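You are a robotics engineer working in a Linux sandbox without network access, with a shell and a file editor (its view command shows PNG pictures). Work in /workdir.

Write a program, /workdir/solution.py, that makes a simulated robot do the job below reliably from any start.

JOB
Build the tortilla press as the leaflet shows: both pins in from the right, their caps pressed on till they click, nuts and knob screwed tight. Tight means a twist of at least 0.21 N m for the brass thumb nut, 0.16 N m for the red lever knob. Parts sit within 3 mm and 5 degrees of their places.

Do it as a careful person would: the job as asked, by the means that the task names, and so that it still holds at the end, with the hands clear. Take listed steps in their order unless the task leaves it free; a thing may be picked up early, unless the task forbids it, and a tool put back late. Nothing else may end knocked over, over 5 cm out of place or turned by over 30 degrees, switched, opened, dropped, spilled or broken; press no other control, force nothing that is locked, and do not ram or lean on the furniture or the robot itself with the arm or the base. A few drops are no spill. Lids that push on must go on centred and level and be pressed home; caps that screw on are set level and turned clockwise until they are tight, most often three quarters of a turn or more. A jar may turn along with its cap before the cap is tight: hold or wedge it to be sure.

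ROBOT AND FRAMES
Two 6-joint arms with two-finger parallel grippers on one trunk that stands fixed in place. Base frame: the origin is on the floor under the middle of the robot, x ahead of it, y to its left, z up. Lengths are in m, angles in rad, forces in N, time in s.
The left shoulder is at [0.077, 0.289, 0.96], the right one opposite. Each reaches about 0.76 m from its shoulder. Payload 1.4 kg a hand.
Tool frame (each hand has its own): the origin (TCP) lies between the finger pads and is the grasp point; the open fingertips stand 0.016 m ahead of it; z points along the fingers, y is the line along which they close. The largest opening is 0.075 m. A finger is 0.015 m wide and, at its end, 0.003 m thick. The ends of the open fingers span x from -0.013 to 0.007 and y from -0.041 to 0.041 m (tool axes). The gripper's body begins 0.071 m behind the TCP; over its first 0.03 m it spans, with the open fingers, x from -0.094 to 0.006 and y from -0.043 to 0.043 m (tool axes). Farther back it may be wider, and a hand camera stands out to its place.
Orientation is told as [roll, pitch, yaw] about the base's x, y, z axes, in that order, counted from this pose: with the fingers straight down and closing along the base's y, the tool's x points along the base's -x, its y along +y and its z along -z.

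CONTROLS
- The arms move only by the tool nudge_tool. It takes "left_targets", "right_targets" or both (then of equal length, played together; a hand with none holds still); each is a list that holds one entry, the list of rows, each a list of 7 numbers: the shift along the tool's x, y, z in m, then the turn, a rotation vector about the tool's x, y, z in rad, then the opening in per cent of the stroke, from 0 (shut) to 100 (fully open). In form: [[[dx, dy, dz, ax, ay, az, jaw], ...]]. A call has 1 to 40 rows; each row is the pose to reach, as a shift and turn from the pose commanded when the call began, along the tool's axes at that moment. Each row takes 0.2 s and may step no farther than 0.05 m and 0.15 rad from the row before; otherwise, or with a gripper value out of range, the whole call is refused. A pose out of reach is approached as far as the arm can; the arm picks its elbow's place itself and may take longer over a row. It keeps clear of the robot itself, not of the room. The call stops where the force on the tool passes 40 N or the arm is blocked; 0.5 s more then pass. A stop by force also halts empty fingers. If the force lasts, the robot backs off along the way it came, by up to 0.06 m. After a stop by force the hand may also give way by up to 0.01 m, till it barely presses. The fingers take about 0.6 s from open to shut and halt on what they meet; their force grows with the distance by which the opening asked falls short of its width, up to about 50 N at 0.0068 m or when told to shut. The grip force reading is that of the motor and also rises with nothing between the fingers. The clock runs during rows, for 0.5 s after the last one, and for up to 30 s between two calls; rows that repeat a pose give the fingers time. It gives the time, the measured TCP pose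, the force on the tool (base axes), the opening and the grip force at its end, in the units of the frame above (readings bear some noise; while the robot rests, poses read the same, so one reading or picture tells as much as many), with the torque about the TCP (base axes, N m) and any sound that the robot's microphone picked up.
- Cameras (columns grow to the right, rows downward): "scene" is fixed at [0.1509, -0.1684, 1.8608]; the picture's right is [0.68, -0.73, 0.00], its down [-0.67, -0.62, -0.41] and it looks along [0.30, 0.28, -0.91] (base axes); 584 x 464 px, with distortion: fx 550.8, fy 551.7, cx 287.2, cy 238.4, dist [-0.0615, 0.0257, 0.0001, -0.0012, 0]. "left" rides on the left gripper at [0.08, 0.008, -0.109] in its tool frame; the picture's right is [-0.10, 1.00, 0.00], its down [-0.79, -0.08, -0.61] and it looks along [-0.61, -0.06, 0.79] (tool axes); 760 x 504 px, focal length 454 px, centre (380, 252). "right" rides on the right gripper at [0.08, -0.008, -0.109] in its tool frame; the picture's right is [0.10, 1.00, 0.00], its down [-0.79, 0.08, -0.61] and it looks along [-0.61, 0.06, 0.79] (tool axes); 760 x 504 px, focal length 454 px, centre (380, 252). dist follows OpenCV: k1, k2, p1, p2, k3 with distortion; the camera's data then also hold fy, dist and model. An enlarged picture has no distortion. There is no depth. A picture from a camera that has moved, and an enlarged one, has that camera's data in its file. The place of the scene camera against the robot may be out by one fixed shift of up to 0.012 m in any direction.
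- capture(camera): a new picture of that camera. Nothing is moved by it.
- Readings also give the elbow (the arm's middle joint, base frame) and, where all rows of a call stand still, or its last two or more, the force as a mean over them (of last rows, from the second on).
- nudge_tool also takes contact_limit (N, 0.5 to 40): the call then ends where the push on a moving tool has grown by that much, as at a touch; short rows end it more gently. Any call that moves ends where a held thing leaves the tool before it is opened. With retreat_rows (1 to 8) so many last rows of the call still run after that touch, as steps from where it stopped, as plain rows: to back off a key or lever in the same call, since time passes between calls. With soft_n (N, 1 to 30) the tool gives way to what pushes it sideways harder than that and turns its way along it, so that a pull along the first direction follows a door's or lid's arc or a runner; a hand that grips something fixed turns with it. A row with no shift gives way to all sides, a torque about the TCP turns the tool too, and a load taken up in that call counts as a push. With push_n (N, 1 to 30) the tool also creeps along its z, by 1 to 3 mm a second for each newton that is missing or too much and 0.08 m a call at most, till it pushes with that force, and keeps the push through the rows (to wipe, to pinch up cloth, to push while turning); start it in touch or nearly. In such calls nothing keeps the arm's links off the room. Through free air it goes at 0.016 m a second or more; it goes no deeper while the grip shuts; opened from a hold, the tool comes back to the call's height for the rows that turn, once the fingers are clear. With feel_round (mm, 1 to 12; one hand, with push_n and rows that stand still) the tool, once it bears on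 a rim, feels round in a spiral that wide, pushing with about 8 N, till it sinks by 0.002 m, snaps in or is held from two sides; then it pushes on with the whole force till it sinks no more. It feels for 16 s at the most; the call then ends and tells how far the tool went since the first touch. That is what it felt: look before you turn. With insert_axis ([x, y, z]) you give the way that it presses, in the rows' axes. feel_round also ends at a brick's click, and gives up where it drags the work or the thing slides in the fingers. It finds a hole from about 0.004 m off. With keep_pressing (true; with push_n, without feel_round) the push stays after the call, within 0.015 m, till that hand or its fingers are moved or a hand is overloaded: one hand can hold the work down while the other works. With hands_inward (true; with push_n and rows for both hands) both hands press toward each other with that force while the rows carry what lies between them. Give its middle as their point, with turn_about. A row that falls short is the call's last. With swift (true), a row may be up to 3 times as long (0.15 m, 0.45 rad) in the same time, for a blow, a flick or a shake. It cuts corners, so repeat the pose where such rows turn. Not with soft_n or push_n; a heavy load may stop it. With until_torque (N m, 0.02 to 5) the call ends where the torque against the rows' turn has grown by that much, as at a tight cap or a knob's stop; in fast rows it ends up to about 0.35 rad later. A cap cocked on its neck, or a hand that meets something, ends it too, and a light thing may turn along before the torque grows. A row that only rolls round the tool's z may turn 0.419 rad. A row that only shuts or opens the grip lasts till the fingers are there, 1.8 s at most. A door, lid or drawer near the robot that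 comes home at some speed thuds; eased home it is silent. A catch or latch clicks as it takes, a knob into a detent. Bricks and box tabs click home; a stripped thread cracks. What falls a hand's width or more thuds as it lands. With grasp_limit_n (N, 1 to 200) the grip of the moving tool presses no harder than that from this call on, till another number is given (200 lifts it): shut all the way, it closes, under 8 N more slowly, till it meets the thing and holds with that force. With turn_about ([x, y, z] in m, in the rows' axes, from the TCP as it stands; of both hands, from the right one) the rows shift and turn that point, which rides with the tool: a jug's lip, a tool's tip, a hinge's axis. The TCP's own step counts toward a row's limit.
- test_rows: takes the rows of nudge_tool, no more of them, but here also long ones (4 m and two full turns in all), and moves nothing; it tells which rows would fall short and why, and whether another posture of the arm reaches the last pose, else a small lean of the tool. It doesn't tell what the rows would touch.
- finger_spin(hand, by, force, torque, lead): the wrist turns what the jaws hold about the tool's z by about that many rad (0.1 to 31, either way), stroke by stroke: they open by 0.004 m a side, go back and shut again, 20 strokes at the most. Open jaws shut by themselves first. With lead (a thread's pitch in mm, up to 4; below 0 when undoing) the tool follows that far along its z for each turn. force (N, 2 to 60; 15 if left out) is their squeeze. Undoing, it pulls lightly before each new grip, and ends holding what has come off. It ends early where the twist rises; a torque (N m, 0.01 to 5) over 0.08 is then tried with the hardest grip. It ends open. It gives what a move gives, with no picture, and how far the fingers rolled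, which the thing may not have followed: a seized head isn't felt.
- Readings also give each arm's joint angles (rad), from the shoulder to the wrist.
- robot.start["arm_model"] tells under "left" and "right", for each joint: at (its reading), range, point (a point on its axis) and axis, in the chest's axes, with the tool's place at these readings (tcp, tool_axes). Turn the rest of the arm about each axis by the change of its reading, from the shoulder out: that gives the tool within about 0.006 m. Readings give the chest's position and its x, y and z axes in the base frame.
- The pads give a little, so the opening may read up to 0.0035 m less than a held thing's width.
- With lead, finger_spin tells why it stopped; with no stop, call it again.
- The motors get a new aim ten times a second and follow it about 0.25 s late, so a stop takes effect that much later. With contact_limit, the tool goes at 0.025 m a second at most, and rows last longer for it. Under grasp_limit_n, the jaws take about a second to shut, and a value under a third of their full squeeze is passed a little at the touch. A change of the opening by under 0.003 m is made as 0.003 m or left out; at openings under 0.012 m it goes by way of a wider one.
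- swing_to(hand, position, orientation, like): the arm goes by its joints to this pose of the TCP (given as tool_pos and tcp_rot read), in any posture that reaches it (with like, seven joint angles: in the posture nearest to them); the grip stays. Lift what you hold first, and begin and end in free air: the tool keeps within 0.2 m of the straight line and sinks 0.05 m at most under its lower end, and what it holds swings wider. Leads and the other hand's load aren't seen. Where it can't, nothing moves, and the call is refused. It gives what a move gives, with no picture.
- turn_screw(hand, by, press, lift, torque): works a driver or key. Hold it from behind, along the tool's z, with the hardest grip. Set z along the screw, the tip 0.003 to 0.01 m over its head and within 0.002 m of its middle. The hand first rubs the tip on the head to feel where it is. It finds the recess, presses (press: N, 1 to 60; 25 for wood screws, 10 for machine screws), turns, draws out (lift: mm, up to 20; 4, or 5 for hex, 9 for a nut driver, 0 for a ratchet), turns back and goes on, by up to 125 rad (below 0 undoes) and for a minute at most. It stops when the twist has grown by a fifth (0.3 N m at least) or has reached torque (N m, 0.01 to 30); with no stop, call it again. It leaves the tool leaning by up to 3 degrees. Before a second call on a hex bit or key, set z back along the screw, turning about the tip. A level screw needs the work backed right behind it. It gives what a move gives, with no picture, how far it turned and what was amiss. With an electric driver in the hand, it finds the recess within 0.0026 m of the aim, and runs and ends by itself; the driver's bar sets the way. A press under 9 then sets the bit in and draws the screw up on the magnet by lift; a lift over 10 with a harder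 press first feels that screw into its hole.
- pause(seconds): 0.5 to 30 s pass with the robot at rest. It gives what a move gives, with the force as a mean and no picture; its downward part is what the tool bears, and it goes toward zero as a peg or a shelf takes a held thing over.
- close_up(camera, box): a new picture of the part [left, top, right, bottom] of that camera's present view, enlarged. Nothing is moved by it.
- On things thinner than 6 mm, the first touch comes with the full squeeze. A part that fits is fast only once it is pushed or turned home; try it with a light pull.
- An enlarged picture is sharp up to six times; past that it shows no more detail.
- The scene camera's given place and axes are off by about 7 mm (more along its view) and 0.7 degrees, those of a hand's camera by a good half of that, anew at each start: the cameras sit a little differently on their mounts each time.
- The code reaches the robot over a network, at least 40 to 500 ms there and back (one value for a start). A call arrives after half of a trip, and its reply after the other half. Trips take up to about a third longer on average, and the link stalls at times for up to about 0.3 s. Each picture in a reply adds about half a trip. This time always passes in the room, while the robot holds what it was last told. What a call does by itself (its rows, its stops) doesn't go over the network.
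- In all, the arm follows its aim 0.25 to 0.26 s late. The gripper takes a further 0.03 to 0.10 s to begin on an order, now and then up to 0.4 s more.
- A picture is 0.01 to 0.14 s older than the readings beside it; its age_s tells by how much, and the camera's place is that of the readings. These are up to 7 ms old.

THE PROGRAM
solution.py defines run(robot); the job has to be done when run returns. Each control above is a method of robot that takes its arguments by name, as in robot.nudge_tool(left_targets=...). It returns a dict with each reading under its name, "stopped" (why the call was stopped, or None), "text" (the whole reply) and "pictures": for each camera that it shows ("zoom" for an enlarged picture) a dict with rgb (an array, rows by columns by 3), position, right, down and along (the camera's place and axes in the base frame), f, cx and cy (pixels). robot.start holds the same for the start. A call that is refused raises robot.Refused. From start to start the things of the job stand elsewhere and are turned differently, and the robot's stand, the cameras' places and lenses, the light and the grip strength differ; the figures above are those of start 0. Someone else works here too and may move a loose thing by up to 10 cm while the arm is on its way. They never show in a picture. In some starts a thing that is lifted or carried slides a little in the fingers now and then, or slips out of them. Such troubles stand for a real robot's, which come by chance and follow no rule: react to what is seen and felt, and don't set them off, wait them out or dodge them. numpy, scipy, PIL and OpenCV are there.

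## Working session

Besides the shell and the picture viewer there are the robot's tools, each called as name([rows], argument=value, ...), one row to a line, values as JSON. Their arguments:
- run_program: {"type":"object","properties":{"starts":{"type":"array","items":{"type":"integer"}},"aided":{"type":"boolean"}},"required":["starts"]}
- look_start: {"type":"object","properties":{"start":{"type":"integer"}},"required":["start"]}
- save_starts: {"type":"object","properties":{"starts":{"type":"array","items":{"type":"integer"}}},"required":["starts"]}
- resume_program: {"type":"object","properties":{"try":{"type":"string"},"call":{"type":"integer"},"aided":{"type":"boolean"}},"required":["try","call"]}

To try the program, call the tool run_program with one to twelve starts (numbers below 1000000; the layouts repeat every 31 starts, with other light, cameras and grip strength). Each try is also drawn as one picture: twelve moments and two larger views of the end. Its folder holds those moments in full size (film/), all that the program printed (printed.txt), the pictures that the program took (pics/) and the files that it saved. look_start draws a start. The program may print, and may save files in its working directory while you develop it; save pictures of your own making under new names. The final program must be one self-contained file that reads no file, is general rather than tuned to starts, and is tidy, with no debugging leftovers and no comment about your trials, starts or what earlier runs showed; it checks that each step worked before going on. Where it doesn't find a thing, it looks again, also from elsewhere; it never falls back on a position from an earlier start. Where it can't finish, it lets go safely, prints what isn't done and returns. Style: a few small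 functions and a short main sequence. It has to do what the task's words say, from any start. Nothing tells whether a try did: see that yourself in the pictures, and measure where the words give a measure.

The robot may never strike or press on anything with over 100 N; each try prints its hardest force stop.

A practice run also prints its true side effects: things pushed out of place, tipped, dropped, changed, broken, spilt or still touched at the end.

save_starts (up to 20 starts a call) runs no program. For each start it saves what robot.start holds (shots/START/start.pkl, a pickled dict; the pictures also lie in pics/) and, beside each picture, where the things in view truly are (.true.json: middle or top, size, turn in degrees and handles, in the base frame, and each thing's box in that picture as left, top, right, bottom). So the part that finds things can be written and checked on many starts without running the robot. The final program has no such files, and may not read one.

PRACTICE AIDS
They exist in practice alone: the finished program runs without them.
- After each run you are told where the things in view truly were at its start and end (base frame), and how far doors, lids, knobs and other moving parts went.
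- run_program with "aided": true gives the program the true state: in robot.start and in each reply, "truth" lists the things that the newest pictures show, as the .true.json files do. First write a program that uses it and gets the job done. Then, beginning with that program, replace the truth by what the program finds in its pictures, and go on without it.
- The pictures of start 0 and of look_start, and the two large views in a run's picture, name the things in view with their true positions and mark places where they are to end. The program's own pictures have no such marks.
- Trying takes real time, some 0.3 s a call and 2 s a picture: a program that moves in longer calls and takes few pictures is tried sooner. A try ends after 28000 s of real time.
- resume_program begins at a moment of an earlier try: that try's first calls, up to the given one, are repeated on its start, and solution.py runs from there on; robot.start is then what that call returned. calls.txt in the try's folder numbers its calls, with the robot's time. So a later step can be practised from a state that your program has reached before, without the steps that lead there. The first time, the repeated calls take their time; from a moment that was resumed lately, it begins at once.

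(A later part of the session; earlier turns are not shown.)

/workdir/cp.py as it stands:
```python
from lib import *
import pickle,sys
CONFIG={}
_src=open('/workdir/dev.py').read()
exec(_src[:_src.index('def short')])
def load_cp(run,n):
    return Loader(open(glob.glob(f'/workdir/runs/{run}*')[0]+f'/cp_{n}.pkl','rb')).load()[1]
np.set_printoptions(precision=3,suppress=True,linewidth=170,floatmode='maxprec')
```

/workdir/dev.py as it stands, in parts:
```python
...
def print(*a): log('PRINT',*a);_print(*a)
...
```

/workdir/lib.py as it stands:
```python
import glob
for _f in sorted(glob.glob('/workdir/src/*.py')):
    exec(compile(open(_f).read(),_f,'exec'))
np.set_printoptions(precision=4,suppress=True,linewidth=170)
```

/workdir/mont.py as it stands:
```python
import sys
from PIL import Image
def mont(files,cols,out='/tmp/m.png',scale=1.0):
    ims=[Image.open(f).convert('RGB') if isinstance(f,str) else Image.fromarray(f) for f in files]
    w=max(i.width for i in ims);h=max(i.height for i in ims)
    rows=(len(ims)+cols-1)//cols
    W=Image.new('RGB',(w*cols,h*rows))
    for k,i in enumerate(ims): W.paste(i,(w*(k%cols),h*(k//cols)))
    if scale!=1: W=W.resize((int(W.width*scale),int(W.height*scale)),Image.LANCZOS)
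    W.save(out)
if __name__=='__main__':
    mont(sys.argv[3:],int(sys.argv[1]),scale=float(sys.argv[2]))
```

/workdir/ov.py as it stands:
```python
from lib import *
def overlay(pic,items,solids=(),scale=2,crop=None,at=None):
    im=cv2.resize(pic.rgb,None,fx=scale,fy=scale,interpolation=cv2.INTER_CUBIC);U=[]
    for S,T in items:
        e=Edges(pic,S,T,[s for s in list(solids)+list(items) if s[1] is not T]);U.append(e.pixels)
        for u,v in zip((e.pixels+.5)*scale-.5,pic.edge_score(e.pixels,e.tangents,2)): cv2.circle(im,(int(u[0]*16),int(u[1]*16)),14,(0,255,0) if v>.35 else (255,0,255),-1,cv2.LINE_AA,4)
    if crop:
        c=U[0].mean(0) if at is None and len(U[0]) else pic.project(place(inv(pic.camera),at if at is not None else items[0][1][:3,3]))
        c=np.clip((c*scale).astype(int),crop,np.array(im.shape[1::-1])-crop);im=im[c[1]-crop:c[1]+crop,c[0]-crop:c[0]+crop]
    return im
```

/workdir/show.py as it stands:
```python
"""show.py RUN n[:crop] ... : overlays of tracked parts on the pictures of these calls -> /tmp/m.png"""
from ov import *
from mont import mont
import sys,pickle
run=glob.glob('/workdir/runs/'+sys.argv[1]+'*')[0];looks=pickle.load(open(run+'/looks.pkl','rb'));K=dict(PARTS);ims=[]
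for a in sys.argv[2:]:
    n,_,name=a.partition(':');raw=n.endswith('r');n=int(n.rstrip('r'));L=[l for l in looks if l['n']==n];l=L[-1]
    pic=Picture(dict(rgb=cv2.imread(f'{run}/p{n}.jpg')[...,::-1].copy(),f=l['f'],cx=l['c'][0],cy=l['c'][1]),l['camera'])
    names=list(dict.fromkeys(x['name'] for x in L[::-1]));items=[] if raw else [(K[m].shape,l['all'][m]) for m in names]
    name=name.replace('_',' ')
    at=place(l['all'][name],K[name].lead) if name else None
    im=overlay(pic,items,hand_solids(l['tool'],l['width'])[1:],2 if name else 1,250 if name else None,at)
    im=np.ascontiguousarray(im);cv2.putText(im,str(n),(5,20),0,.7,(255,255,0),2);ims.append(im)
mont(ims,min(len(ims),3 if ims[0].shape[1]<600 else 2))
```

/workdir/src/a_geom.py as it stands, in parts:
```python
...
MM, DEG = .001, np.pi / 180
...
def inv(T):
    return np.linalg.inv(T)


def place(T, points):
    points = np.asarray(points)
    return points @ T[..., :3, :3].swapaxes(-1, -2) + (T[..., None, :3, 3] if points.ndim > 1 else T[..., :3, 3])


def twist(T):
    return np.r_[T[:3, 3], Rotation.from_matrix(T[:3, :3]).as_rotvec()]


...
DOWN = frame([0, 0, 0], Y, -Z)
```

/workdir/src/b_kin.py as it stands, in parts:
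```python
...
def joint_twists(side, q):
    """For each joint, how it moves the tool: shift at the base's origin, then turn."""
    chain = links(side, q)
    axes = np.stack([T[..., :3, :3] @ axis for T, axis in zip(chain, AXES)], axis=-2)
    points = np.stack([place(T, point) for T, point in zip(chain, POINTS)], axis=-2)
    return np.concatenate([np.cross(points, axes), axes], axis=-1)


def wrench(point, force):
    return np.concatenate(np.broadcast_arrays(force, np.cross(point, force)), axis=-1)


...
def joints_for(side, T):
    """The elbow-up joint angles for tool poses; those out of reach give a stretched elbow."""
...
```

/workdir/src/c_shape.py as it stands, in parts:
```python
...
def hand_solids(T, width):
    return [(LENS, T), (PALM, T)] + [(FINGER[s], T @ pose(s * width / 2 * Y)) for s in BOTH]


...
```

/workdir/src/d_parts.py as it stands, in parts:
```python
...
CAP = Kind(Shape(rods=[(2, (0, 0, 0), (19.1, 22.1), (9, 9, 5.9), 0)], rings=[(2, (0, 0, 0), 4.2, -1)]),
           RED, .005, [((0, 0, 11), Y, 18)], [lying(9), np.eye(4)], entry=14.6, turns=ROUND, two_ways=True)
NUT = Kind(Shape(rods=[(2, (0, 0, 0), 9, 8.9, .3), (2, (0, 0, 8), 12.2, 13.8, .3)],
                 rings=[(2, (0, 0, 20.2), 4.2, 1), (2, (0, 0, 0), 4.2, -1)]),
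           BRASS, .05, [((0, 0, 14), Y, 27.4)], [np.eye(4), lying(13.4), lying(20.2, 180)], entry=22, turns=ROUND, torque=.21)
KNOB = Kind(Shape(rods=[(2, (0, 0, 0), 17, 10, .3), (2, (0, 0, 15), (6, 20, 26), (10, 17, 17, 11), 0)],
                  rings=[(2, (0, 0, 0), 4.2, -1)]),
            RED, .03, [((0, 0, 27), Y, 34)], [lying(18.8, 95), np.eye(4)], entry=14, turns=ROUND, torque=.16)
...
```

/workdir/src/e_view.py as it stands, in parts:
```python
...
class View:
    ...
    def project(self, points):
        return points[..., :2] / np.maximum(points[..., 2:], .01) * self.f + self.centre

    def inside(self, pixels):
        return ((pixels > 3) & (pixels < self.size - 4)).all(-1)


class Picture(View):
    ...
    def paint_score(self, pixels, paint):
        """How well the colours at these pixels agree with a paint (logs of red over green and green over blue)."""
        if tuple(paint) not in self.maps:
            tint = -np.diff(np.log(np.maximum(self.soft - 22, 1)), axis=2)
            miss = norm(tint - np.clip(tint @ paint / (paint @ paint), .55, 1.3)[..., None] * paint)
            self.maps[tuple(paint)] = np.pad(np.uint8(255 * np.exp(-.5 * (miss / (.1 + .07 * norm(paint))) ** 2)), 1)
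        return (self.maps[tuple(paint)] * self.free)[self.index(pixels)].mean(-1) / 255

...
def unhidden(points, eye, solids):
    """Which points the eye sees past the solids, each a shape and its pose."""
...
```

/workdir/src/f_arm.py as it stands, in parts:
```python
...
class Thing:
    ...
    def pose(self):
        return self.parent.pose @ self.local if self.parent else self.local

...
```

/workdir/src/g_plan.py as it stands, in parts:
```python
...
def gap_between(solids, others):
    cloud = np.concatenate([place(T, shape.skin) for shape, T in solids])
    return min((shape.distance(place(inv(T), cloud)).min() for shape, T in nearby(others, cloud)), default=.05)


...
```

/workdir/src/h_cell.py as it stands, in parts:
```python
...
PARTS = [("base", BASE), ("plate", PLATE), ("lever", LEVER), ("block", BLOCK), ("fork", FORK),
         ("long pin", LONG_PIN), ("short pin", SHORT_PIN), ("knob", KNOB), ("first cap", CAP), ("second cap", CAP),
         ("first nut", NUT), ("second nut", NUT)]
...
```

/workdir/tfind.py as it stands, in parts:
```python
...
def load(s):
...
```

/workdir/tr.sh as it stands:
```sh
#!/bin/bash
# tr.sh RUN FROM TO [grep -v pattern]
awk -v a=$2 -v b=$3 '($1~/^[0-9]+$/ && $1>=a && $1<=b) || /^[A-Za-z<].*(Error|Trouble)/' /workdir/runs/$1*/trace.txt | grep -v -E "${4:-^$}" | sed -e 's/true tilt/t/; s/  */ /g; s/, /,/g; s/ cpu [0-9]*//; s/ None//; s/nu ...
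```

View /workdir/runs/025_start4/film.png

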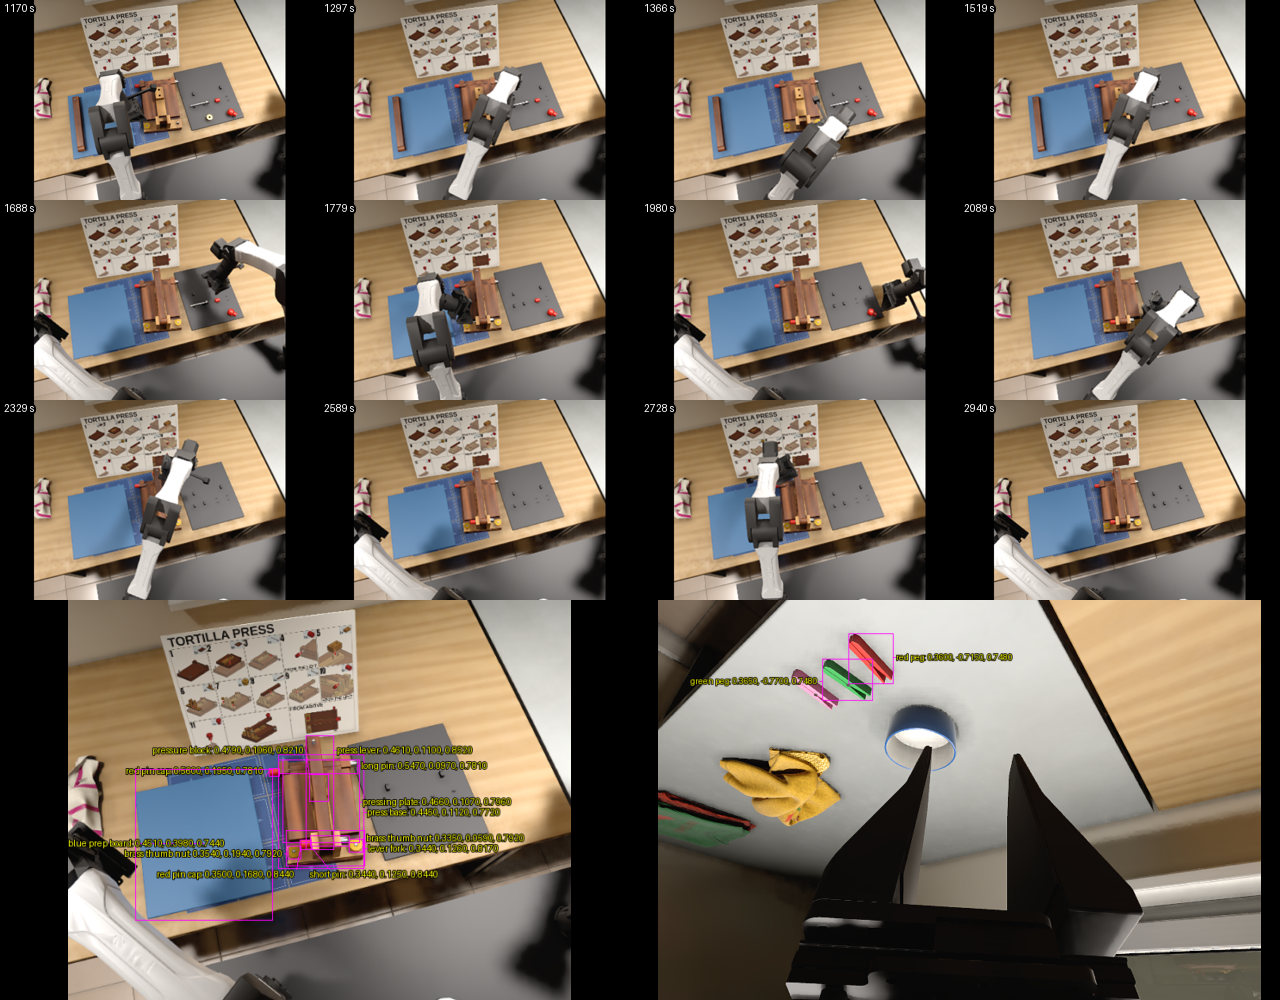

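```bash
cd /workdir; W=170 ./tr.sh 025 662 674 'see . (base|plate|long|block|fork|first)|NOT . (base|plate|long|block|fork|first)|> stroke'; W=170 ./tr.sh 025 892 930 '(see|NOT) . (base|plate|long|block|fork|first|second|short)|settled|park'
```

```text
 662 1513.2 . l 13 w26.7 g56.1 F[-2.08,-1.18,4.85] T[0.04,0.05,0.04] 
 662 1513.2 < stroke 0.04028 offset [ 0.0 0.0 -0.0] turn [ 0.0 -0.0 0.0]
 663 1518.9 . l 25 w35.7 g0.1 F[-0.3,0.0,-0.9] T[-0.01,-0.02,-0.04] 
 664 1520.4 . l 4 w26.9 g56.5 F[-0.9,0.9,0.39] T[0.01,-0.03,-0.02] 
 665 1523.9 . l 14 w26.9 g56.2 F[0.22,-1.39,1.43] T[0.06,-0.1,0.02] 
 665 1523.9 < stroke 0.02021 offset [ 0.0 0.0 -0.0] turn [ 0.0 -0.0 0.0]
 666 1527.7 . l 15 w26.9 g56.2 F[0.64,-1.03,-0.84] T[-0.1,-0.03,0.09] 
 666 1527.7 < stroke 0.08941 offset [ 0.0 0.0 -0.0] turn [ 0.0 -0.0 0.0]
 667 1533.6 . l 25 w35.9 g0.2 F[1.6,-0.8,-0.2] T[0.0,-0.02,0.03] 
 668 1535.1 . l 4 w26.9 g56.2 F[-1.85,1.49,-0.14] T[-0.07,-0.03,-0.04] 
 669 1538.4 . l 13 w26.2 g55.8 F[2.7,-0.72,4.05] T[-0.18,0.05,0.68] 
 669 1538.4 < stroke 0.6791 offset [ 0.0 0.0 -0.0] turn [ 0.0 -0.0 0.0]
 670 1538.4 see l second nut n62 sh0.74 m0.55 [ 0.3 0.0 -0.2] [-0.1 0.0 -0.0] err[-6.6 5.1 0.3] t 0 yaw 131.0
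 671 1540.3 . l 4 w26.7 g55.9 F[3.5,-0.14,3.16] T[-0.22,0.15,0.54] 
 671 1540.3 < stroke 0.539 offset [-0.0 0.0 -0.3] turn [ 0.0 -0.0 0.0]
 671 1540.3 > let_go left
 672 1541.4 . l 2 w26.7 g55.5 F[4.4,-1.2,0.5] T[-0.04,0.68,0.22] 
 673 1543.3 . l 4 w43.7 g0.0 F[1.03,-0.39,-0.23] T[0.0,0.02,-0.02] 
 674 1545.0 . l 5 w43.7 g0.0 F[-0.4,0.3,-1.0] T[0.01,0.02,-0.02] 
 674 1545.0 < screw_on offset [-0.0 0.0 -0.3] turn [ 0.0 -0.0 0.0]
 674 1545.0 > verify seat of second nut
 674 1545.0 > inspect second nut
 674 1545.0 > park right
 892 2011.0 . l 20 w35.0 g55.7 F[-2.12,0.73,-0.62] T[-0.02,0.01,0.01] 
 892 2011.0 < carry
 892 2011.0 > align left seat of knob
 892 2011.0 > watch left seat of knob 0
 893 2020.3 . r 35 w34.5 g0.1 F[-0.28,-0.49,0.36] T[-0.05,-0.01,0.02] 
 893 2020.3 < watch right offset [ 0.8 -1.1 26.4] turn [-0.1 -0.0 0.1]
 894 2020.3 see l lever n139 sh0.69 m0.65 [-1.2 0.7 0.3] [ 0.1 -0.1 -0.1] err[-8.3 6.9 -1.0] t 0 yaw -98.0
 894 2020.3 NOT l knob n71 sh0.48 m0.32 [ 0.9 4.5 -0.5] [ 3.6 -0.3 -0.0] err[-16.5 16.4 -5.0] t 80 yaw -90.0
 895 2020.3 see l lever n139 sh0.70 m0.64 [-0.7 0.4 0.2] [-0.0 -0.1 -0.1] err[-8.5 7.1 -0.9] t 0 yaw -98.0
 895 2020.3 NOT l knob n66 sh0.50 m0.29 [ 1.6 6.0 -0.6] [ 7.9 -0.9 -0.0] err[-16.3 16.4 -5.0] t 80 yaw -90.0
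 896 2020.3 see l lever n139 sh0.71 m0.64 [-0.5 0.3 0.1] [-0.0 -0.1 -0.0] err[-8.7 7.2 -0.8] t 0 yaw -98.0
 896 2020.3 NOT l knob n71 sh0.52 m0.29 [ 1.5 6.0 -0.6] [ 7.8 -0.9 -0.0] err[-16.2 16.4 -5.0] t 80 yaw -90.0
 897 2020.3 see r lever n239 sh0.71 m0.52 [ 0.7 -0.5 -0.7] [-0.1 -0.0 -0.1] err[-8.5 6.6 -0.9] t 0 yaw -98.0
 897 2020.3 see r knob n85 sh0.58 m0.34 [-2.5 -4.2 -1.8] [-8.9 5.7 -0.0] err[-17.4 16.3 -7.0] t 80 yaw -90.0
 898 2024.1 . l 3 w35.0 g55.8 F[1.4,-0.6,-0.1] T[-0.01,0.03,-0.04] 
 899 2025.4 . l 2 w35.0 g55.9 F[0.3,-1.1,-1.3] T[-0.01,0.05,0.02] 
 900 2026.5 . l 2 w35.0 g55.5 F[1.5,-0.7,-0.7] T[0.03,0.02,0.0] 
 901 2027.6 . l 2 w35.0 g55.7 F[0.4,0.0,0.4] T[0.03,0.03,0.02] 
 901 2027.6 > watch left seat of knob 1
 902 2036.8 . r 36 w34.5 g0.0 F[-2.12,-0.61,-0.5] T[-0.01,-0.03,-0.03] 
 902 2036.8 < watch right offset [-0.5 -1.0 16.6] turn [-0.1 0.2 0.1]
 903 2036.8 see l lever n137 sh0.61 m0.44 [-0.4 0.5 0.3] [ 0.1 -0.0 0.0] err[-8.6 6.7 -0.8] t 0 yaw -98.0
 903 2036.8 see l knob n89 sh0.45 m0.37 [-0.3 -0.8 1.3] [ 1.5 -0.1 0.0] err[-17.6 16.6 -8.1] t 90 yaw -143.0
 904 2036.8 see r lever n281 sh0.66 m0.52 [ 0.6 -0.2 0.1] [ 0.4 0.1 -0.0] err[-8.5 6.8 -1.2] t 0 yaw -98.0
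 904 2036.8 NOT r knob n50 sh0.19 m-0.01 [ 0.0 -0.1 -0.0] [-0.1 -0.0 0.0] err[-17.7 16.3 -8.3] t 90 yaw -143.0
 905 2038.9 . l 2 w35.0 g56.1 F[-0.9,1.0,-0.8] T[0.05,-0.03,-0.02] 
 906 2040.0 . l 2 w35.0 g56.0 F[-1.3,0.5,0.4] T[0.02,0.0,0.0] 
 907 2041.1 . l 2 w35.0 g55.8 F[-2.5,0.5,-0.1] T[0.02,-0.05,0.04] 
 908 2042.2 . l 2 w35.0 g55.7 F[-1.9,0.2,-1.1] T[0.02,-0.05,0.02] 
 908 2042.2 < align right offset [ 0.6 0.3 13.5] turn [ 0.0 -0.1 0.0]
 908 2042.2 > peck left seat of knob right
 909 2042.2 see l lever n138 sh0.59 m0.45 [-1.3 -0.1 0.2] [-0.1 0.2 -0.2] err[-8.6 6.8 -1.2] t 0 yaw -98.0
 909 2042.2 see l knob n89 sh0.44 m0.36 [-0.3 -0.7 0.3] [ 0.7 -0.0 0.0] err[-18.1 16.0 -7.7] t 89 yaw -139.0
 910 2042.2 see r lever n282 sh0.67 m0.52 [ 0.2 -0.3 0.1] [ 0.2 -0.0 -0.0] err[-8.6 6.7 -1.3] t 0 yaw -98.0
 910 2042.2 NOT r knob n53 sh0.22 m0.00 [-0.1 -0.5 0.1] [-0.1 0.0 -0.0] err[-18.2 15.8 -7.8] t 89 yaw -139.0
 911 2044.3 . l 2 w35.0 g55.7 F[0.8,-0.1,0.7] T[-0.02,-0.03,-0.03] 
 912 2045.4 . l 2 w35.0 g56.2 F[-1.3,0.5,0.1] T[-0.03,-0.01,-0.03] 
 913 2046.5 . l 2 w35.0 g55.6 F[1.1,-1.1,0.2] T[-0.01,0.0,0.03] 
 913 2046.5 > drive left seat of knob
 914 2047.6 . l 2 w35.0 g56.3 F[-1.7,0.5,-0.9] T[0.04,-0.01,0.02] 
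 915 2048.7 . l 2 w35.0 g56.2 F[0.9,0.1,0.3] T[-0.02,0.05,0.0] 
 916 2049.8 . l 2 w35.0 g55.3 F[1.0,-1.2,0.0] T[0.0,0.0,0.01] 
 917 2050.9 . l 2 w35.0 g56.2 F[0.6,0.4,-0.1] T[0.0,-0.02,-0.01] 
 917 2050.9 < drive True offset [-0.5 -0.1 -0.1] turn [-0.2 -0.2 0.1]
 918 2050.9 see l lever n74 sh0.70 m0.59 [ 0.9 -1.2 -0.5] [ 0.1 -0.0 0.3] err[-8.3 6.3 -1.3] t 0 yaw -98.0
 918 2050.9 see l knob n88 sh0.51 m0.36 [-0.1 -0.4 0.7] [-0.3 -0.2 0.0] err[-18.4 16.0 -7.4] t 89 yaw -135.0
 918 2050.9 < peck True offset [-0.3 -1.0 0.6] turn [-0.6 -0.5 -0.2]
 918 2050.9 > let_go left lever
 919 2052.4 . l 2 w35.0 g55.9 F[-1.4,-0.7,0.2] T[0.04,0.03,0.0] 
 920 2053.9 . l 4 w49.9 g0.0 F[-1.83,0.63,0.13] T[0.01,-0.02,-0.01] 
 921 2055.6 . l 5 w49.9 g0.1 F[0.7,-1.0,0.0] T[0.01,0.01,0.04] 
 921 2055.6 < place_part offset [-1.0 -2.2 0.5] turn [-0.9 -0.6 -0.1]
 921 2055.6 > regrasp seat of knob [left,right]
 921 2055.6 > take_hold left knob
 922 2065.4 . r 35 w34.5 g0.1 F[0.64,-0.29,0.57] T[-0.02,-0.03,0.01] 
 923 2070.2 . l 20 w49.9 g0.1 F[-2.23,1.97,-0.63] T[0.0,-0.01,0.01] 
 924 2070.2 see l lever n80 sh0.79 m0.72 [ 0.7 -0.7 -0.6] [-0.2 -0.1 0.1] err[-7.2 6.3 -1.3] t 0 yaw -98.0
 924 2070.2 NOT l knob n106 sh0.44 m0.12 [-2.1 0.3 3.0] [ 0.6 -0.7 0.0] err[-47.3 17.9 127.5] t 71 yaw -44.0
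 925 2070.2 see l lever n79 sh0.80 m0.72 [ 0.2 -0.0 -0.2] [-0.1 -0.0 0.1] err[-7.2 6.4 -1.4] t 0 yaw -98.0
 925 2070.2 NOT l knob n95 sh0.44 m0.13 [-6.5 -3.5 -8.5] [5.3 4.9 0.0] err[-47.3 18.0 127.5] t 71 yaw -44.0
 925 2070.2 < take_hold TROUBLE the knob is not where it was
 925 2070.2 < regrasp TROUBLE the knob is not where it was
 925 2070.2 < screw_on TROUBLE the knob is not where it was
 925 2070.2 PRINT knob: the knob is not where it was
 925 2070.2 > free_hands seat of knob
 925 2070.2 > let_go left lever
 926 2072.6 . l 2 w49.9 g0.0 F[0.6,-0.1,1.3] T[-0.01,0.03,-0.05] 
 927 2074.1 . l 4 w49.9 g0.0 F[-0.42,0.4,-0.58] T[0.0,-0.02,-0.01] 
 928 2075.8 . l 5 w49.9 g0.0 F[-2.2,1.3,-0.8] T[0.02,0.03,-0.05] 
 928 2075.8 < free_hands offset [-1.0 -2.2 7.0] turn [-0.9 -0.6 -0.0]
 928 2075.8 > locate base
 928 2075.8 > inspect base
 929 2081.9 . l 23 w49.9 g0.0 F[0.41,-0.29,0.06] T[0.02,-0.01,-0.03] 
```

```bash
cd /workdir; W=170 ./tr.sh 025 870 892 '(see|NOT) . (base|plate|long|block|fork|first|second|short|lever)|settled|park|\. [lr] 2 '; python show.py 025 $(grep -E "(see|NOT) . knob" runs/025*/trace.txt | awk '$1>870 && $1<=904 && $1!=895 && $1!=896{print $1":knob"}' | tail -9)
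```

```text
 870 1947.6 < inspect True
 870 1947.6 < verify offset [-0.9 -0.2 0.9] turn [ 0.2 0.0 -0.0]
 870 1947.6 < do_step offset [-0.9 -0.2 0.9] turn [ 0.2 0.0 -0.0]
 870 1947.6 == checkpoint do_step
 870 1947.6 > do_step seat of knob
 870 1947.6 > screw_on seat of knob
 870 1947.6 > place_part seat of knob
 870 1947.6 > make_room knob
 870 1947.6 > fetch knob [station(left),station(right)]
 870 1947.6 > locate knob
 870 1947.6 > inspect knob
 871 1955.1 . l 31 w33.8 g0.0 F[-0.3,-0.26,-0.74] T[0.0,0.0,-0.01] 
 872 1960.6 . r 20 w34.5 g0.0 F[-0.34,-0.19,0.0] T[0.03,-0.02,-0.01] 
 873 1960.6 see r knob n90 sh0.66 m0.54 [ 1.0 -1.5 -7.2] [ 8.3 -13.8 0.0] err[ 5.9 7.6 -8.5] t 95 yaw 109.0
 874 1970.0 . r 33 w34.5 g0.0 F[-0.55,-0.31,0.21] T[-0.02,-0.01,0.01] 
 875 1970.0 NOT r knob n74 sh0.56 m0.28 [ 0.9 -1.1 0.6] [-0.1 0.6 0.0] err[ 6.0 7.6 -8.5] t 95 yaw 109.0
 876 1980.4 . r 35 w34.5 g0.1 F[-0.26,-0.34,0.76] T[0.02,0.01,0.04] 
 877 1980.4 see r knob n103 sh0.54 m0.42 [-0.7 -0.3 0.3] [0.7 0.1 0.0] err[ 5.7 7.7 -7.9] t 95 yaw 109.0
 877 1980.4 < inspect True
 877 1980.4 < locate
 877 1980.4 > plan_fetch knob [station(left),station(right)]
 877 1980.4 < plan_fetch [station(left),station(left),]
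 877 1980.4 > pick_up knob station(left)
 877 1980.4 > take_hold left knob
 878 1985.9 . r 20 w34.5 g0.0 F[0.18,-0.24,-0.29] T[-0.01,-0.03,0.04] 
 879 1994.6 . l 39 w49.9 g0.1 F[-0.27,0.32,0.68] T[0.0,0.01,0.01] 
 880 1994.6 NOT l knob n101 sh0.48 m0.32 [ 3.3 -0.2 1.3] [-0.2 0.1 -0.0] err[ 5.7 7.7 -7.9] t 95 yaw 109.0
 881 1994.6 see l knob n101 sh0.60 m0.40 [ 6.0 6.9 -2.6] [1.2 1.7 0.0] err[ 4.7 -0.6 -8.7] t 95 yaw 109.0
 882 1997.0 . l 3 w49.9 g0.1 F[-1.5,1.0,0.8] T[0.0,0.0,-0.01] 
 883 1997.0 NOT l knob n98 sh0.49 m0.22 [ 0.4 -0.9 -0.4] [ 0.3 -0.2 0.0] err[ 3.7 -0.6 -8.7] t 95 yaw 138.0
 884 1997.0 see l knob n89 sh0.53 m0.41 [ -0.2 -14.1 6.1] [ 1.4 -5.2 0.0] err[-3.9 11.8 -5.4] t 95 yaw 138.0
 885 1999.1 . l 2 w49.9 g0.0 F[-0.3,1.5,3.6] T[0.1,-0.07,0.06] 
 886 2000.2 . l 2 w49.9 g0.1 F[-1.2,1.5,5.1] T[0.07,-0.17,0.06] 
 887 2001.3 . l 2 w49.9 g0.1 F[-0.3,1.4,6.5] T[0.02,-0.14,0.04] 
 888 2002.4 . l 2 w49.9 g0.0 F[1.2,-2.4,2.2] T[0.03,-0.08,0.02] 
 889 2003.8 . l 4 w35.0 g56.2 F[0.46,-0.97,1.51] T[0.0,-0.02,0.0] 
 890 2005.6 . l 5 w35.0 g56.2 F[0.4,-0.7,-1.6] T[0.0,0.01,-0.02] 
 890 2005.6 < fetch station(left)
 890 2005.6 > carry station(left)
 891 2005.6 see l knob n77 sh0.45 m0.42 [0.1 0.2 0.9] [-0.3 -0.1 0.0] err[-5.4 16.3 -4.2] t 93 yaw 151.0
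 892 2011.0 . l 20 w35.0 g55.7 F[-2.12,0.73,-0.62] T[-0.02,0.01,0.01] 
 892 2011.0 < carry
 892 2011.0 > align left seat of knob
 892 2011.0 > watch left seat of knob 0
```

View /tmp/m.png

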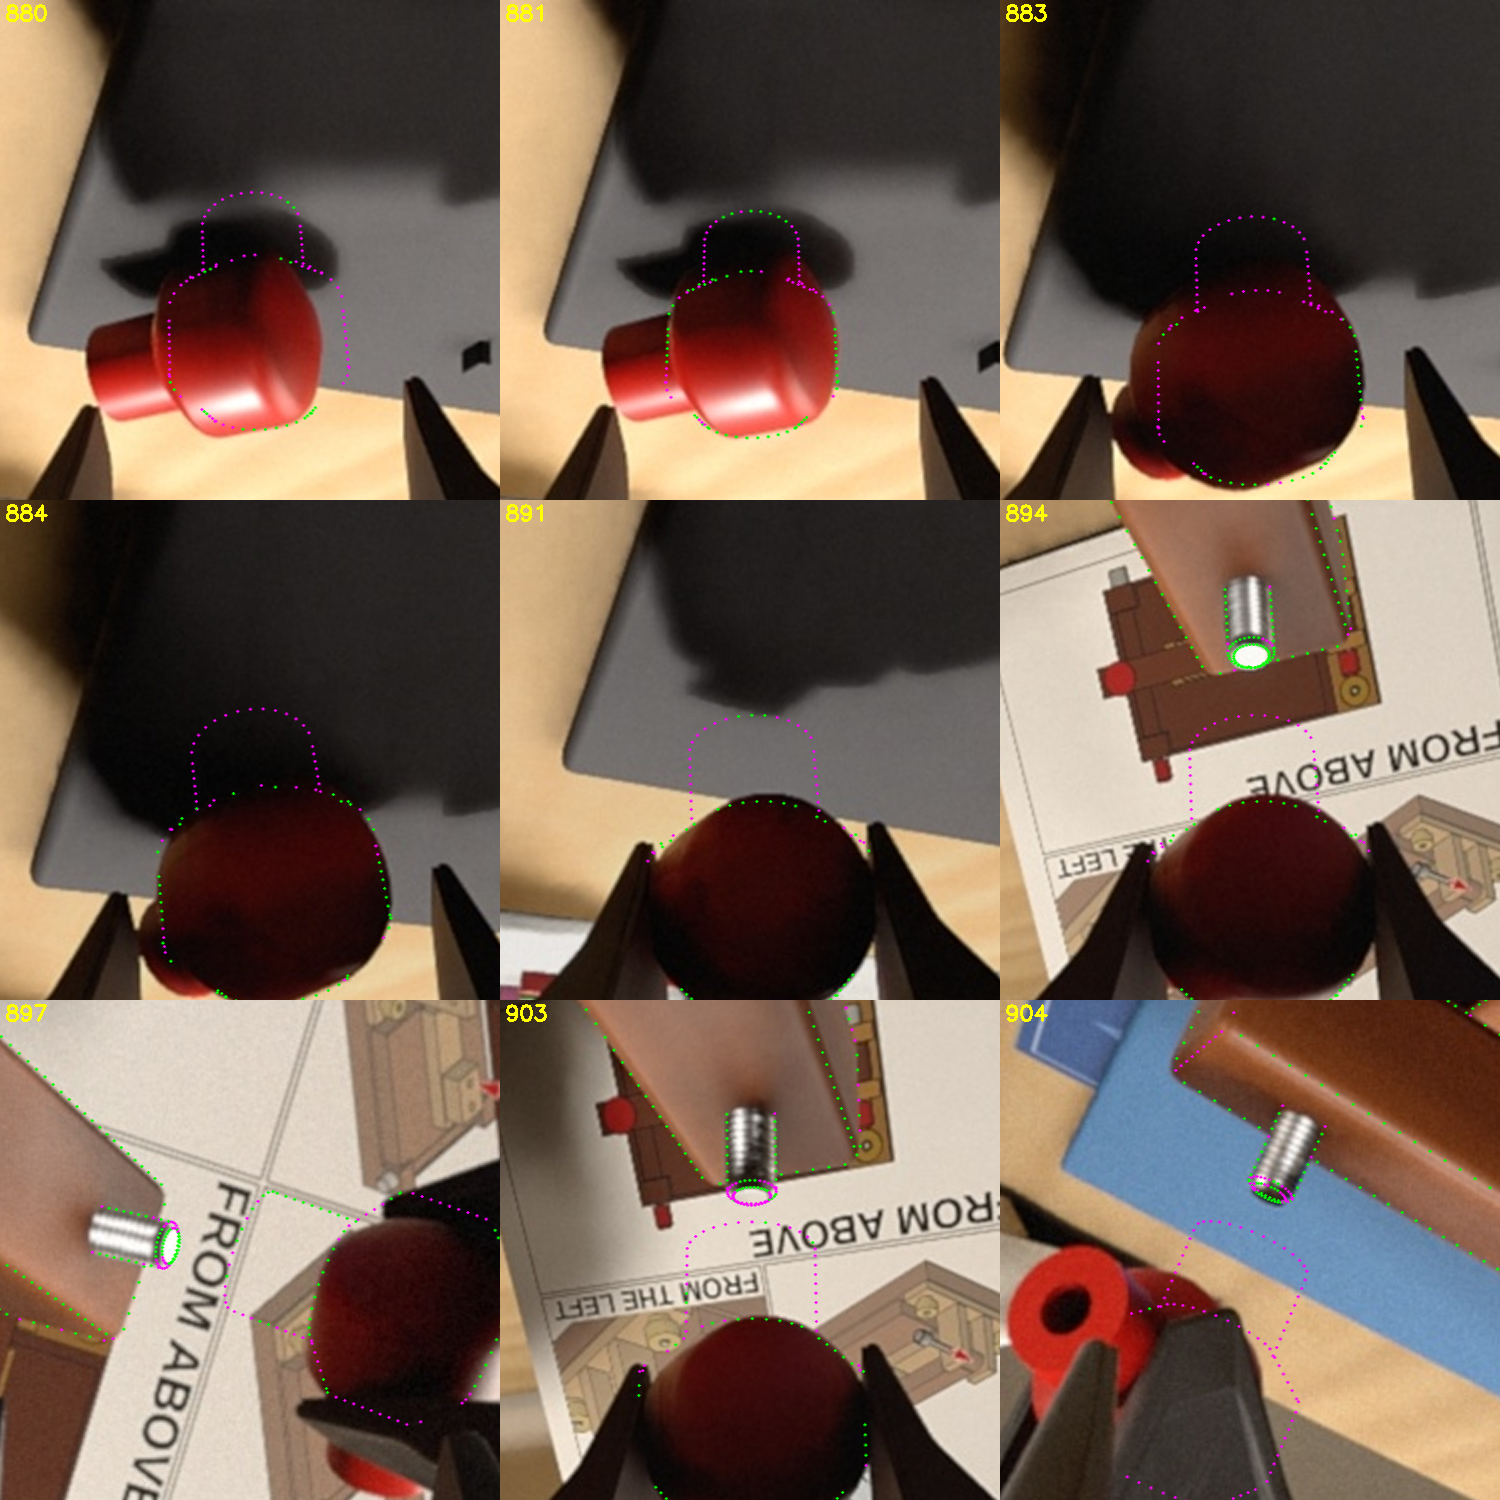

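```bash
cd /workdir; python - <<'E'
from cp import *
for run in ('016','020','025'):
    L=pickle.load(open(glob.glob(f'runs/{run}*')[0]+'/looks.pkl','rb'));last=None
    for l in L:
        t=[t for t in l['truth'] if t['name']=='red lever knob']
        if t and (s:=(t[0]['yaw'],t[0]['tilt']))!=last and l['n']<890:
            last=s;T=l['all'].get('knob');print(run,l['n'],s,t[0]['centre'],None if T is None else round(np.degrees(np.arctan2(T[1,2],T[0,2]))))
E
grep -n "checkpoint\|> pick_up\|> put_down" runs/016*/trace.txt | cut -c1-70 | tr '\n' ';' | sed 's/  */ /g'
cat > tpaint2.py <<'E'
from cp import *
K=dict(PARTS)
def scores(pic,kind,T,solids):
    eye=pic.camera[:3,3];out=[]
    for c in kind.shape.solids:
        m=(c.min(0)+c.max(0))/2;p=place(T,m+(c-m)*.7);p=p[unhidden(p,eye,solids)];px=pic.project(place(inv(pic.camera),p));px=px[pic.inside(px)]
        out.append(pic.paint_score(px,kind.paint) if len(px)>8 else np.nan)
    return np.array(out)
import collections
R=collections.defaultdict(list)
for run in ('016','020','025'):
    d=glob.glob(f'runs/{run}*')[0]
    for l in pickle.load(open(d+'/looks.pkl','rb')):
        kind=K[l['name']]
        if kind not in (KNOB,NUT,CAP) or not l['good']: continue
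        pic=Picture(dict(rgb=cv2.imread(f"{d}/p{l['n']}.jpg")[...,::-1].copy(),f=l['f'],cx=l['c'][0],cy=l['c'][1]),l['camera'])
        solids=hand_solids(l['tool'],l['width'])[1:]+[(K[m].shape,T) for m,T in l['all'].items() if m!=l['name']]
        s=scores(pic,kind,l['pose'],solids)
        if kind is KNOB and l['n']<925: print(run,l['n'],s.round(2),end=' | ')
        else: R[l['name'].split()[-1]].append(np.nanmin(s) if np.isfinite(s).any() else 1)
print()
for k,v in R.items(): print(k,len(v),np.percentile(v,[0,2,5,10,25,50,90]).round(2))
E
python tpaint2.py 2>&1 | tail -12
```

```text
016 127 (105.0, 95) [0.325, -0.203, 0.765] -129
016 178 (104.0, 95) [0.325, -0.203, 0.765] -129
020 396 (104.0, 95) [0.325, -0.203, 0.765] -129
025 519 (104.0, 95) [0.325, -0.203, 0.765] -129
025 809 (109.0, 95) [0.325, -0.203, 0.765] -129
025 883 (138.0, 95) [0.326, -0.203, 0.765] 96
1: 124 0.0 == checkpoint push_pin;67: 165 311.9 > pick_up first cap station(right);90: 177 337.3 > put_down station(right);124: 193 375.7 > pick_up first cap station(left);283: 279 516.1 > pick_up block station(left);379: 319 596.3 > pick_up fork station(right);540: 390 715.2 > pick_up first nut station(left);581: 392 725.2 == checkpoint end;025 873 [0.71 0.72] | 025 877 [0.77 0.78] | 025 881 [0.6  0.83] | 025 884 [0.4  0.88] | 025 891 [0.41 0.75] | 025 897 [0.26 0.78] | 025 903 [0.3  0.73] | 025 909 [0.28 0.69] | 025 918 [0.34 0.7 ] | 
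cap 37 [0.53 0.55 0.57 0.57 0.76 0.84 0.91]
nut 149 [0.   0.03 0.04 0.1  0.31 0.57 0.93]
knob 16 [0.11 0.21 0.37 0.48 0.51 0.61 0.81]
```

```bash
cd /workdir; head -3 runs/016*/calls.txt | cut -c1-200; python - <<'E'
from cp import *
for run in ('010','011','012','013','014','015'):
    d=glob.glob(f'runs/{run}*')[0]
    try: L=pickle.load(open(d+'/looks.pkl','rb'))
    except Exception as e: print(run,e);continue
    last=None;prev=None
    for l in L:
        t=[t for t in l['truth'] if t['name']=='red lever knob']
        if t:
            if (s:=(t[0]['yaw'],t[0]['tilt']))!=last: last=s;print(d[5:],prev,'->',l['n'],s,t[0]['centre'])
            prev=l['n']
E
```

```text
1 0.8 s swing_to
2 6.5 s nudge_tool
3 7.4 s swing_to
010 [Errno 2] No such file or directory: 'runs/010_start7/looks.pkl'
011_start4 None -> 8 (45.0, 95) [0.327, -0.205, 0.765]
012_start4 None -> 8 (45.0, 95) [0.327, -0.205, 0.765]
012_start4 90 -> 94 (107.0, 95) [0.325, -0.203, 0.765]
014_start4 None -> 8 (45.0, 95) [0.327, -0.205, 0.765]
014_start4 204 -> 211 (-16.0, 95) [0.328, -0.207, 0.765]
015_start4 None -> 8 (45.0, 95) [0.327, -0.205, 0.765]
015_start4 74 -> 80 (105.0, 95) [0.325, -0.203, 0.765]
015_start4 191 -> 195 (-19.0, 82) [0.242, -0.161, 0.755]
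015_start4 195 -> 198 (8.0, 72) [0.142, -0.119, 0.062]
```

```bash
cd /workdir; W=130 ./tr.sh 015 70 81 '(see|NOT) . (base|plate)|settled'; python - <<'E'
from cp import *
C=pickle.load(open(glob.glob('runs/015*')[0]+'/calls.pkl','rb'))
L=pickle.load(open(glob.glob('runs/015*')[0]+'/looks.pkl','rb'))
T=[l for l in L if l['n']==74][-1]['all']['knob']
for n,name,k,r in C:
    if 73<=n<=80 and 'right_tool_pos' in r:
        P=pose(r['right_tool_pos'],Rotation.from_euler('xyz',r['right_tcp_rot']).as_rotvec())@DOWN
        print(n,r['right_tool_pos'],r['right_tcp_rot'],[round(gap_between([s],[(KNOB.shape,T)])*1e3) for s in hand_solids(P,r['right_grip_width'])], place(inv(P),place(T,KNOB.shape.middle))*1e3)
E
```

```text
 70 165.7 > way_round right long pin
 70 165.7 < way_round 1.309
 70 165.7 see r long pin n305 sh0.71 m0.50 [-7.8 -0.4 -2.7] [ 0.5 -1.7 -0.0] err[ 2.1 0.4 -2.1] t 90 yaw 0.0
 70 165.7 < inspect True
 70 165.7 > plan_fetch long pin [station(left),station(right)]
 70 165.7 < plan_fetch [station(right),station(right),]
 70 165.7 > pick_up long pin station(right)
 70 165.7 > take_hold right long pin
 70 165.7 > park left
 71 169.6 . r 14 w24.2 g0.1 F[0.03,0.12,0.41] T[0.02,0.0,-0.01] 
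 72 169.6 see r long pin n272 sh0.64 m0.36 [ 0.2 2.4 -1.3] [-0.3 0.1 0.0] err[ 2.1 1.6 -2.4] t 90 yaw 0.0
 73 171.2 . r 3 w24.2 g0.1 F[0.1,-0.6,0.7] T[0.0,0.03,-0.02] 
 74 171.2 see r long pin n278 sh0.67 m0.39 [-0.4 1.2 -1.2] [-0.4 -0.1 0.0] err[ 2.0 2.1 -2.3] t 90 yaw 0.0
 75 172.7 . r 2 w24.2 g0.1 F[-0.8,-0.2,0.0] T[-0.01,0.02,0.01] 
 76 173.8 . r 2 w23.9 g0.1 F[1.2,0.7,0.4] T[0.03,0.0,-0.03] 
 77 174.9 . r 2 w24.2 g0.1 F[-0.3,0.6,-1.3] T[0.04,0.02,-0.01] 
 78 176.4 . r 4 {'grasp_limit_n': 200} w7.4 g56.4 F[-1.48,-0.49,0.01] T[0.01,-0.02,0.02] 
 79 178.1 . r 5 w7.4 g55.8 F[0.6,0.5,-1.7] T[0.02,-0.01,-0.04] 
 79 178.1 < fetch station(right)
 79 178.1 > carry station(right)
 80 178.1 see r long pin n98 sh0.72 m0.56 [0.1 0.1 0.4] [-0.4 1.4 -0.0] err[0.2 3.0 1.1] t 90 yaw 1.0
 81 184.5 . r 26 w7.4 g56.0 F[-1.21,-0.41,-0.69] T[-0.03,0.01,0.01] 
 81 184.5 < carry
 81 184.5 > insert right seat of long pin
 81 184.5 > align right seat of long pin
 81 184.5 > watch right seat of long pin 0
<run_path>.Trouble: the left arm was stopped
73 [0.4627, -0.1608, 0.7821] [0.012, -0.201, 1.529] [50, 50, 50, 50] [ 49.057 130.156  10.27 ]
75 [0.4627, -0.1553, 0.7645] [0.014, -0.201, 1.527] [50, 50, 50, 50] [ 51.182 130.059  -7.868]
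76 [0.4625, -0.158, 0.7643] [0.016, -0.201, 1.522] [50, 50, 50, 50] [ 49.126 129.741  -7.398]
77 [0.4626, -0.1579, 0.7648] [0.018, -0.199, 1.522] [50, 50, 50, 50] [ 49.347 129.84   -6.569]
78 [0.4641, -0.1588, 0.7658] [0.012, -0.199, 1.527] [50, 50, 50, 50] [ 48.091 131.57   -6.053]
79 [0.4628, -0.1608, 0.802] [0.014, -0.197, 1.53] [50, 50, 50, 50] [ 52.793 130.005  30.266]
```

```bash
cd /workdir; cat cmds.py | head -30; grep -E "see . second nut" runs/025*/trace.txt | awk '$1>590 && $1<680{printf "%s:%s ",$1,$NF}'; python - <<'E'
from cp import *
C=pickle.load(open(glob.glob('runs/025*')[0]+'/calls.pkl','rb'))
prev=None
for n,name,k,r in C:
    if 650<=n<=673 and 'left_tool_pos' in r:
        P=pose(r['left_tool_pos'],Rotation.from_euler('xyz',r['left_tcp_rot']).as_rotvec())@DOWN
        q=joints_for('left',P);J=joint_twists('left',q)
        w=wrench(P[:3,3],np.array(r.get('left_mean force',r['left_contact_force'])));w[3:]+=r['left_wrist_torque']
        print(n,q.round(2),'dyaw',None if prev is None else round(twist(P@inv(prev))[5]/DEG),'tilt',round(np.arccos(-P[2,2])/DEG),'tau',(J@w).round(2),r['left_grip_width']);prev=P
E
```

```text
from lib import *
import pickle,sys
def commands(run):
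    calls=pickle.load(open(glob.glob(f'/workdir/runs/{run}*')[0]+'/calls.pkl','rb'));C={};out=[]
    for n,name,k,r in calls:
        if name=='swing_to': C[k['hand']]=pose(k['position'],Rotation.from_euler('xyz',k['orientation']).as_rotvec())@DOWN;side=k['hand']
        elif name=='nudge_tool':
            side='left' if 'left_targets' in k else 'right';C[side]=nudged(C[side],np.array(k[side+'_targets'][0][-1][:6]))
        else: continue
        T=pose(r[side+'_tool_pos'],Rotation.from_euler('xyz',r[side+'_tcp_rot']).as_rotvec())@DOWN
        if r['stopped']: C[side]=T
        out.append((n,side,joints_for(side,C[side]),joints_for(side,T),r,k))
    return out
if __name__=='__main__':
    np.set_printoptions(precision=1,suppress=True,linewidth=170,floatmode='fixed',formatter={'float':lambda x:f'{x:6.1f}'})
    a,b=int(sys.argv[2]),int(sys.argv[3]);last={}
    for n,side,c,q,r,k in commands(sys.argv[1]):
        if side in last and a<=n<=b: print(n,side[0],'dcmd',(c-last[side][0])*1e3,'dq',(q-last[side][1])*1e3,'lag',(c-q)*1e3)
        last[side]=c,q
593:158.0 598:83.0 607:-174.0 616:-99.0 625:9.0 634:81.0 643:177.0 652:-84.0 661:-11.0 670:131.0 676:130.0 678:130.0 650 [-0.68  0.92 -0.3  -0.39 -0.07  0.23] dyaw None tilt 14 tau [-0.21  0.38  0.78  0.51 -0.02 -0.03] 0.0269
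651 [-0.89  0.82 -0.12 -0.53  0.15 -0.65] dyaw -64 tilt 13 tau [0.48 0.2  0.71 0.49 0.23 0.09] 0.0267
653 [-0.97  0.44  0.54 -1.09  0.24 -1.85] dyaw -72 tilt 15 tau [ 0.    0.05 -0.33 -0.39  0.06  0.01] 0.0267
654 [-0.68  0.92 -0.3  -0.39 -0.06  0.23] dyaw 136 tilt 13 tau [-0.06  0.11 -0.3  -0.38 -0.02 -0.01] 0.0357
655 [-0.68  0.92 -0.3  -0.39 -0.06  0.23] dyaw 0 tilt 13 tau [-0.31  0.4   1.09  0.81 -0.1  -0.05] 0.0267
656 [-0.91  0.78 -0.06 -0.58  0.17 -0.76] dyaw -72 tilt 13 tau [-0.35 -0.92 -0.98 -0.26  0.02 -0.12] 0.0267
657 [-0.97  0.44  0.55 -1.1   0.24 -1.87] dyaw -65 tilt 15 tau [-0.1  -0.24  0.18  0.06 -0.03  0.09] 0.0267
658 [-0.68  0.92 -0.3  -0.39 -0.07  0.23] dyaw 137 tilt 13 tau [ 0.28 -0.43 -0.7  -0.44  0.13  0.01] 0.0357
659 [-0.68  0.92 -0.31 -0.39 -0.07  0.23] dyaw 0 tilt 14 tau [ 0.08  0.58  1.09  0.66 -0.14 -0.12] 0.0269
660 [-0.93  0.74  0.01 -0.63  0.19 -0.89] dyaw -80 tilt 13 tau [-0.64 -1.58 -1.41 -0.19 -0.04 -0.07] 0.0267
662 [-0.97  0.43  0.55 -1.1   0.24 -1.88] dyaw -58 tilt 15 tau [-0.79 -1.53 -0.95 -0.08  0.01 -0.  ] 0.0267
663 [-0.68  0.92 -0.3  -0.4  -0.06  0.23] dyaw 137 tilt 13 tau [-0.11  0.33  0.18 -0.06  0.   -0.03] 0.0357
664 [-0.68  0.92 -0.3  -0.4  -0.06  0.23] dyaw 0 tilt 13 tau [ 0.    0.05  0.33  0.3   0.05 -0.03] 0.0269
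665 [-0.9   0.81 -0.1  -0.55  0.17 -0.7 ] dyaw -67 tilt 13 tau [-0.3  -0.7  -0.65 -0.19  0.09  0.03] 0.0269
666 [-0.97  0.44  0.55 -1.1   0.24 -1.87] dyaw -69 tilt 15 tau [-0.03 -0.   -0.39 -0.34 -0.11  0.06] 0.0269
667 [-0.68  0.92 -0.3  -0.4  -0.07  0.23] dyaw 137 tilt 13 tau [ 0.21 -0.22 -0.54 -0.43  0.06  0.03] 0.0359
668 [-0.68  0.92 -0.3  -0.39 -0.06  0.23] dyaw 0 tilt 13 tau [-0.09  0.35  0.71  0.45 -0.01 -0.08] 0.0269
669 [-0.87  0.84 -0.16 -0.51  0.14 -0.51] dyaw -55 tilt 13 tau [ 1.16 -1.86 -1.47 -0.3   0.18  0.53] 0.0262
671 [-0.89  0.82 -0.12 -0.53  0.16 -0.59] dyaw -6 tilt 13 tau [ 1.38 -1.53 -1.33 -0.36  0.26  0.34] 0.0267
672 [-0.89  0.82 -0.12 -0.53  0.16 -0.59] dyaw 0 tilt 13 tau [ 1.   -0.35 -0.93 -0.4  -0.1  -0.13] 0.0267
673 [-0.89  0.82 -0.12 -0.54  0.16 -0.59] dyaw 0 tilt 13 tau [ 0.13 -0.06 -0.27 -0.22  0.07 -0.07] 0.0437
```

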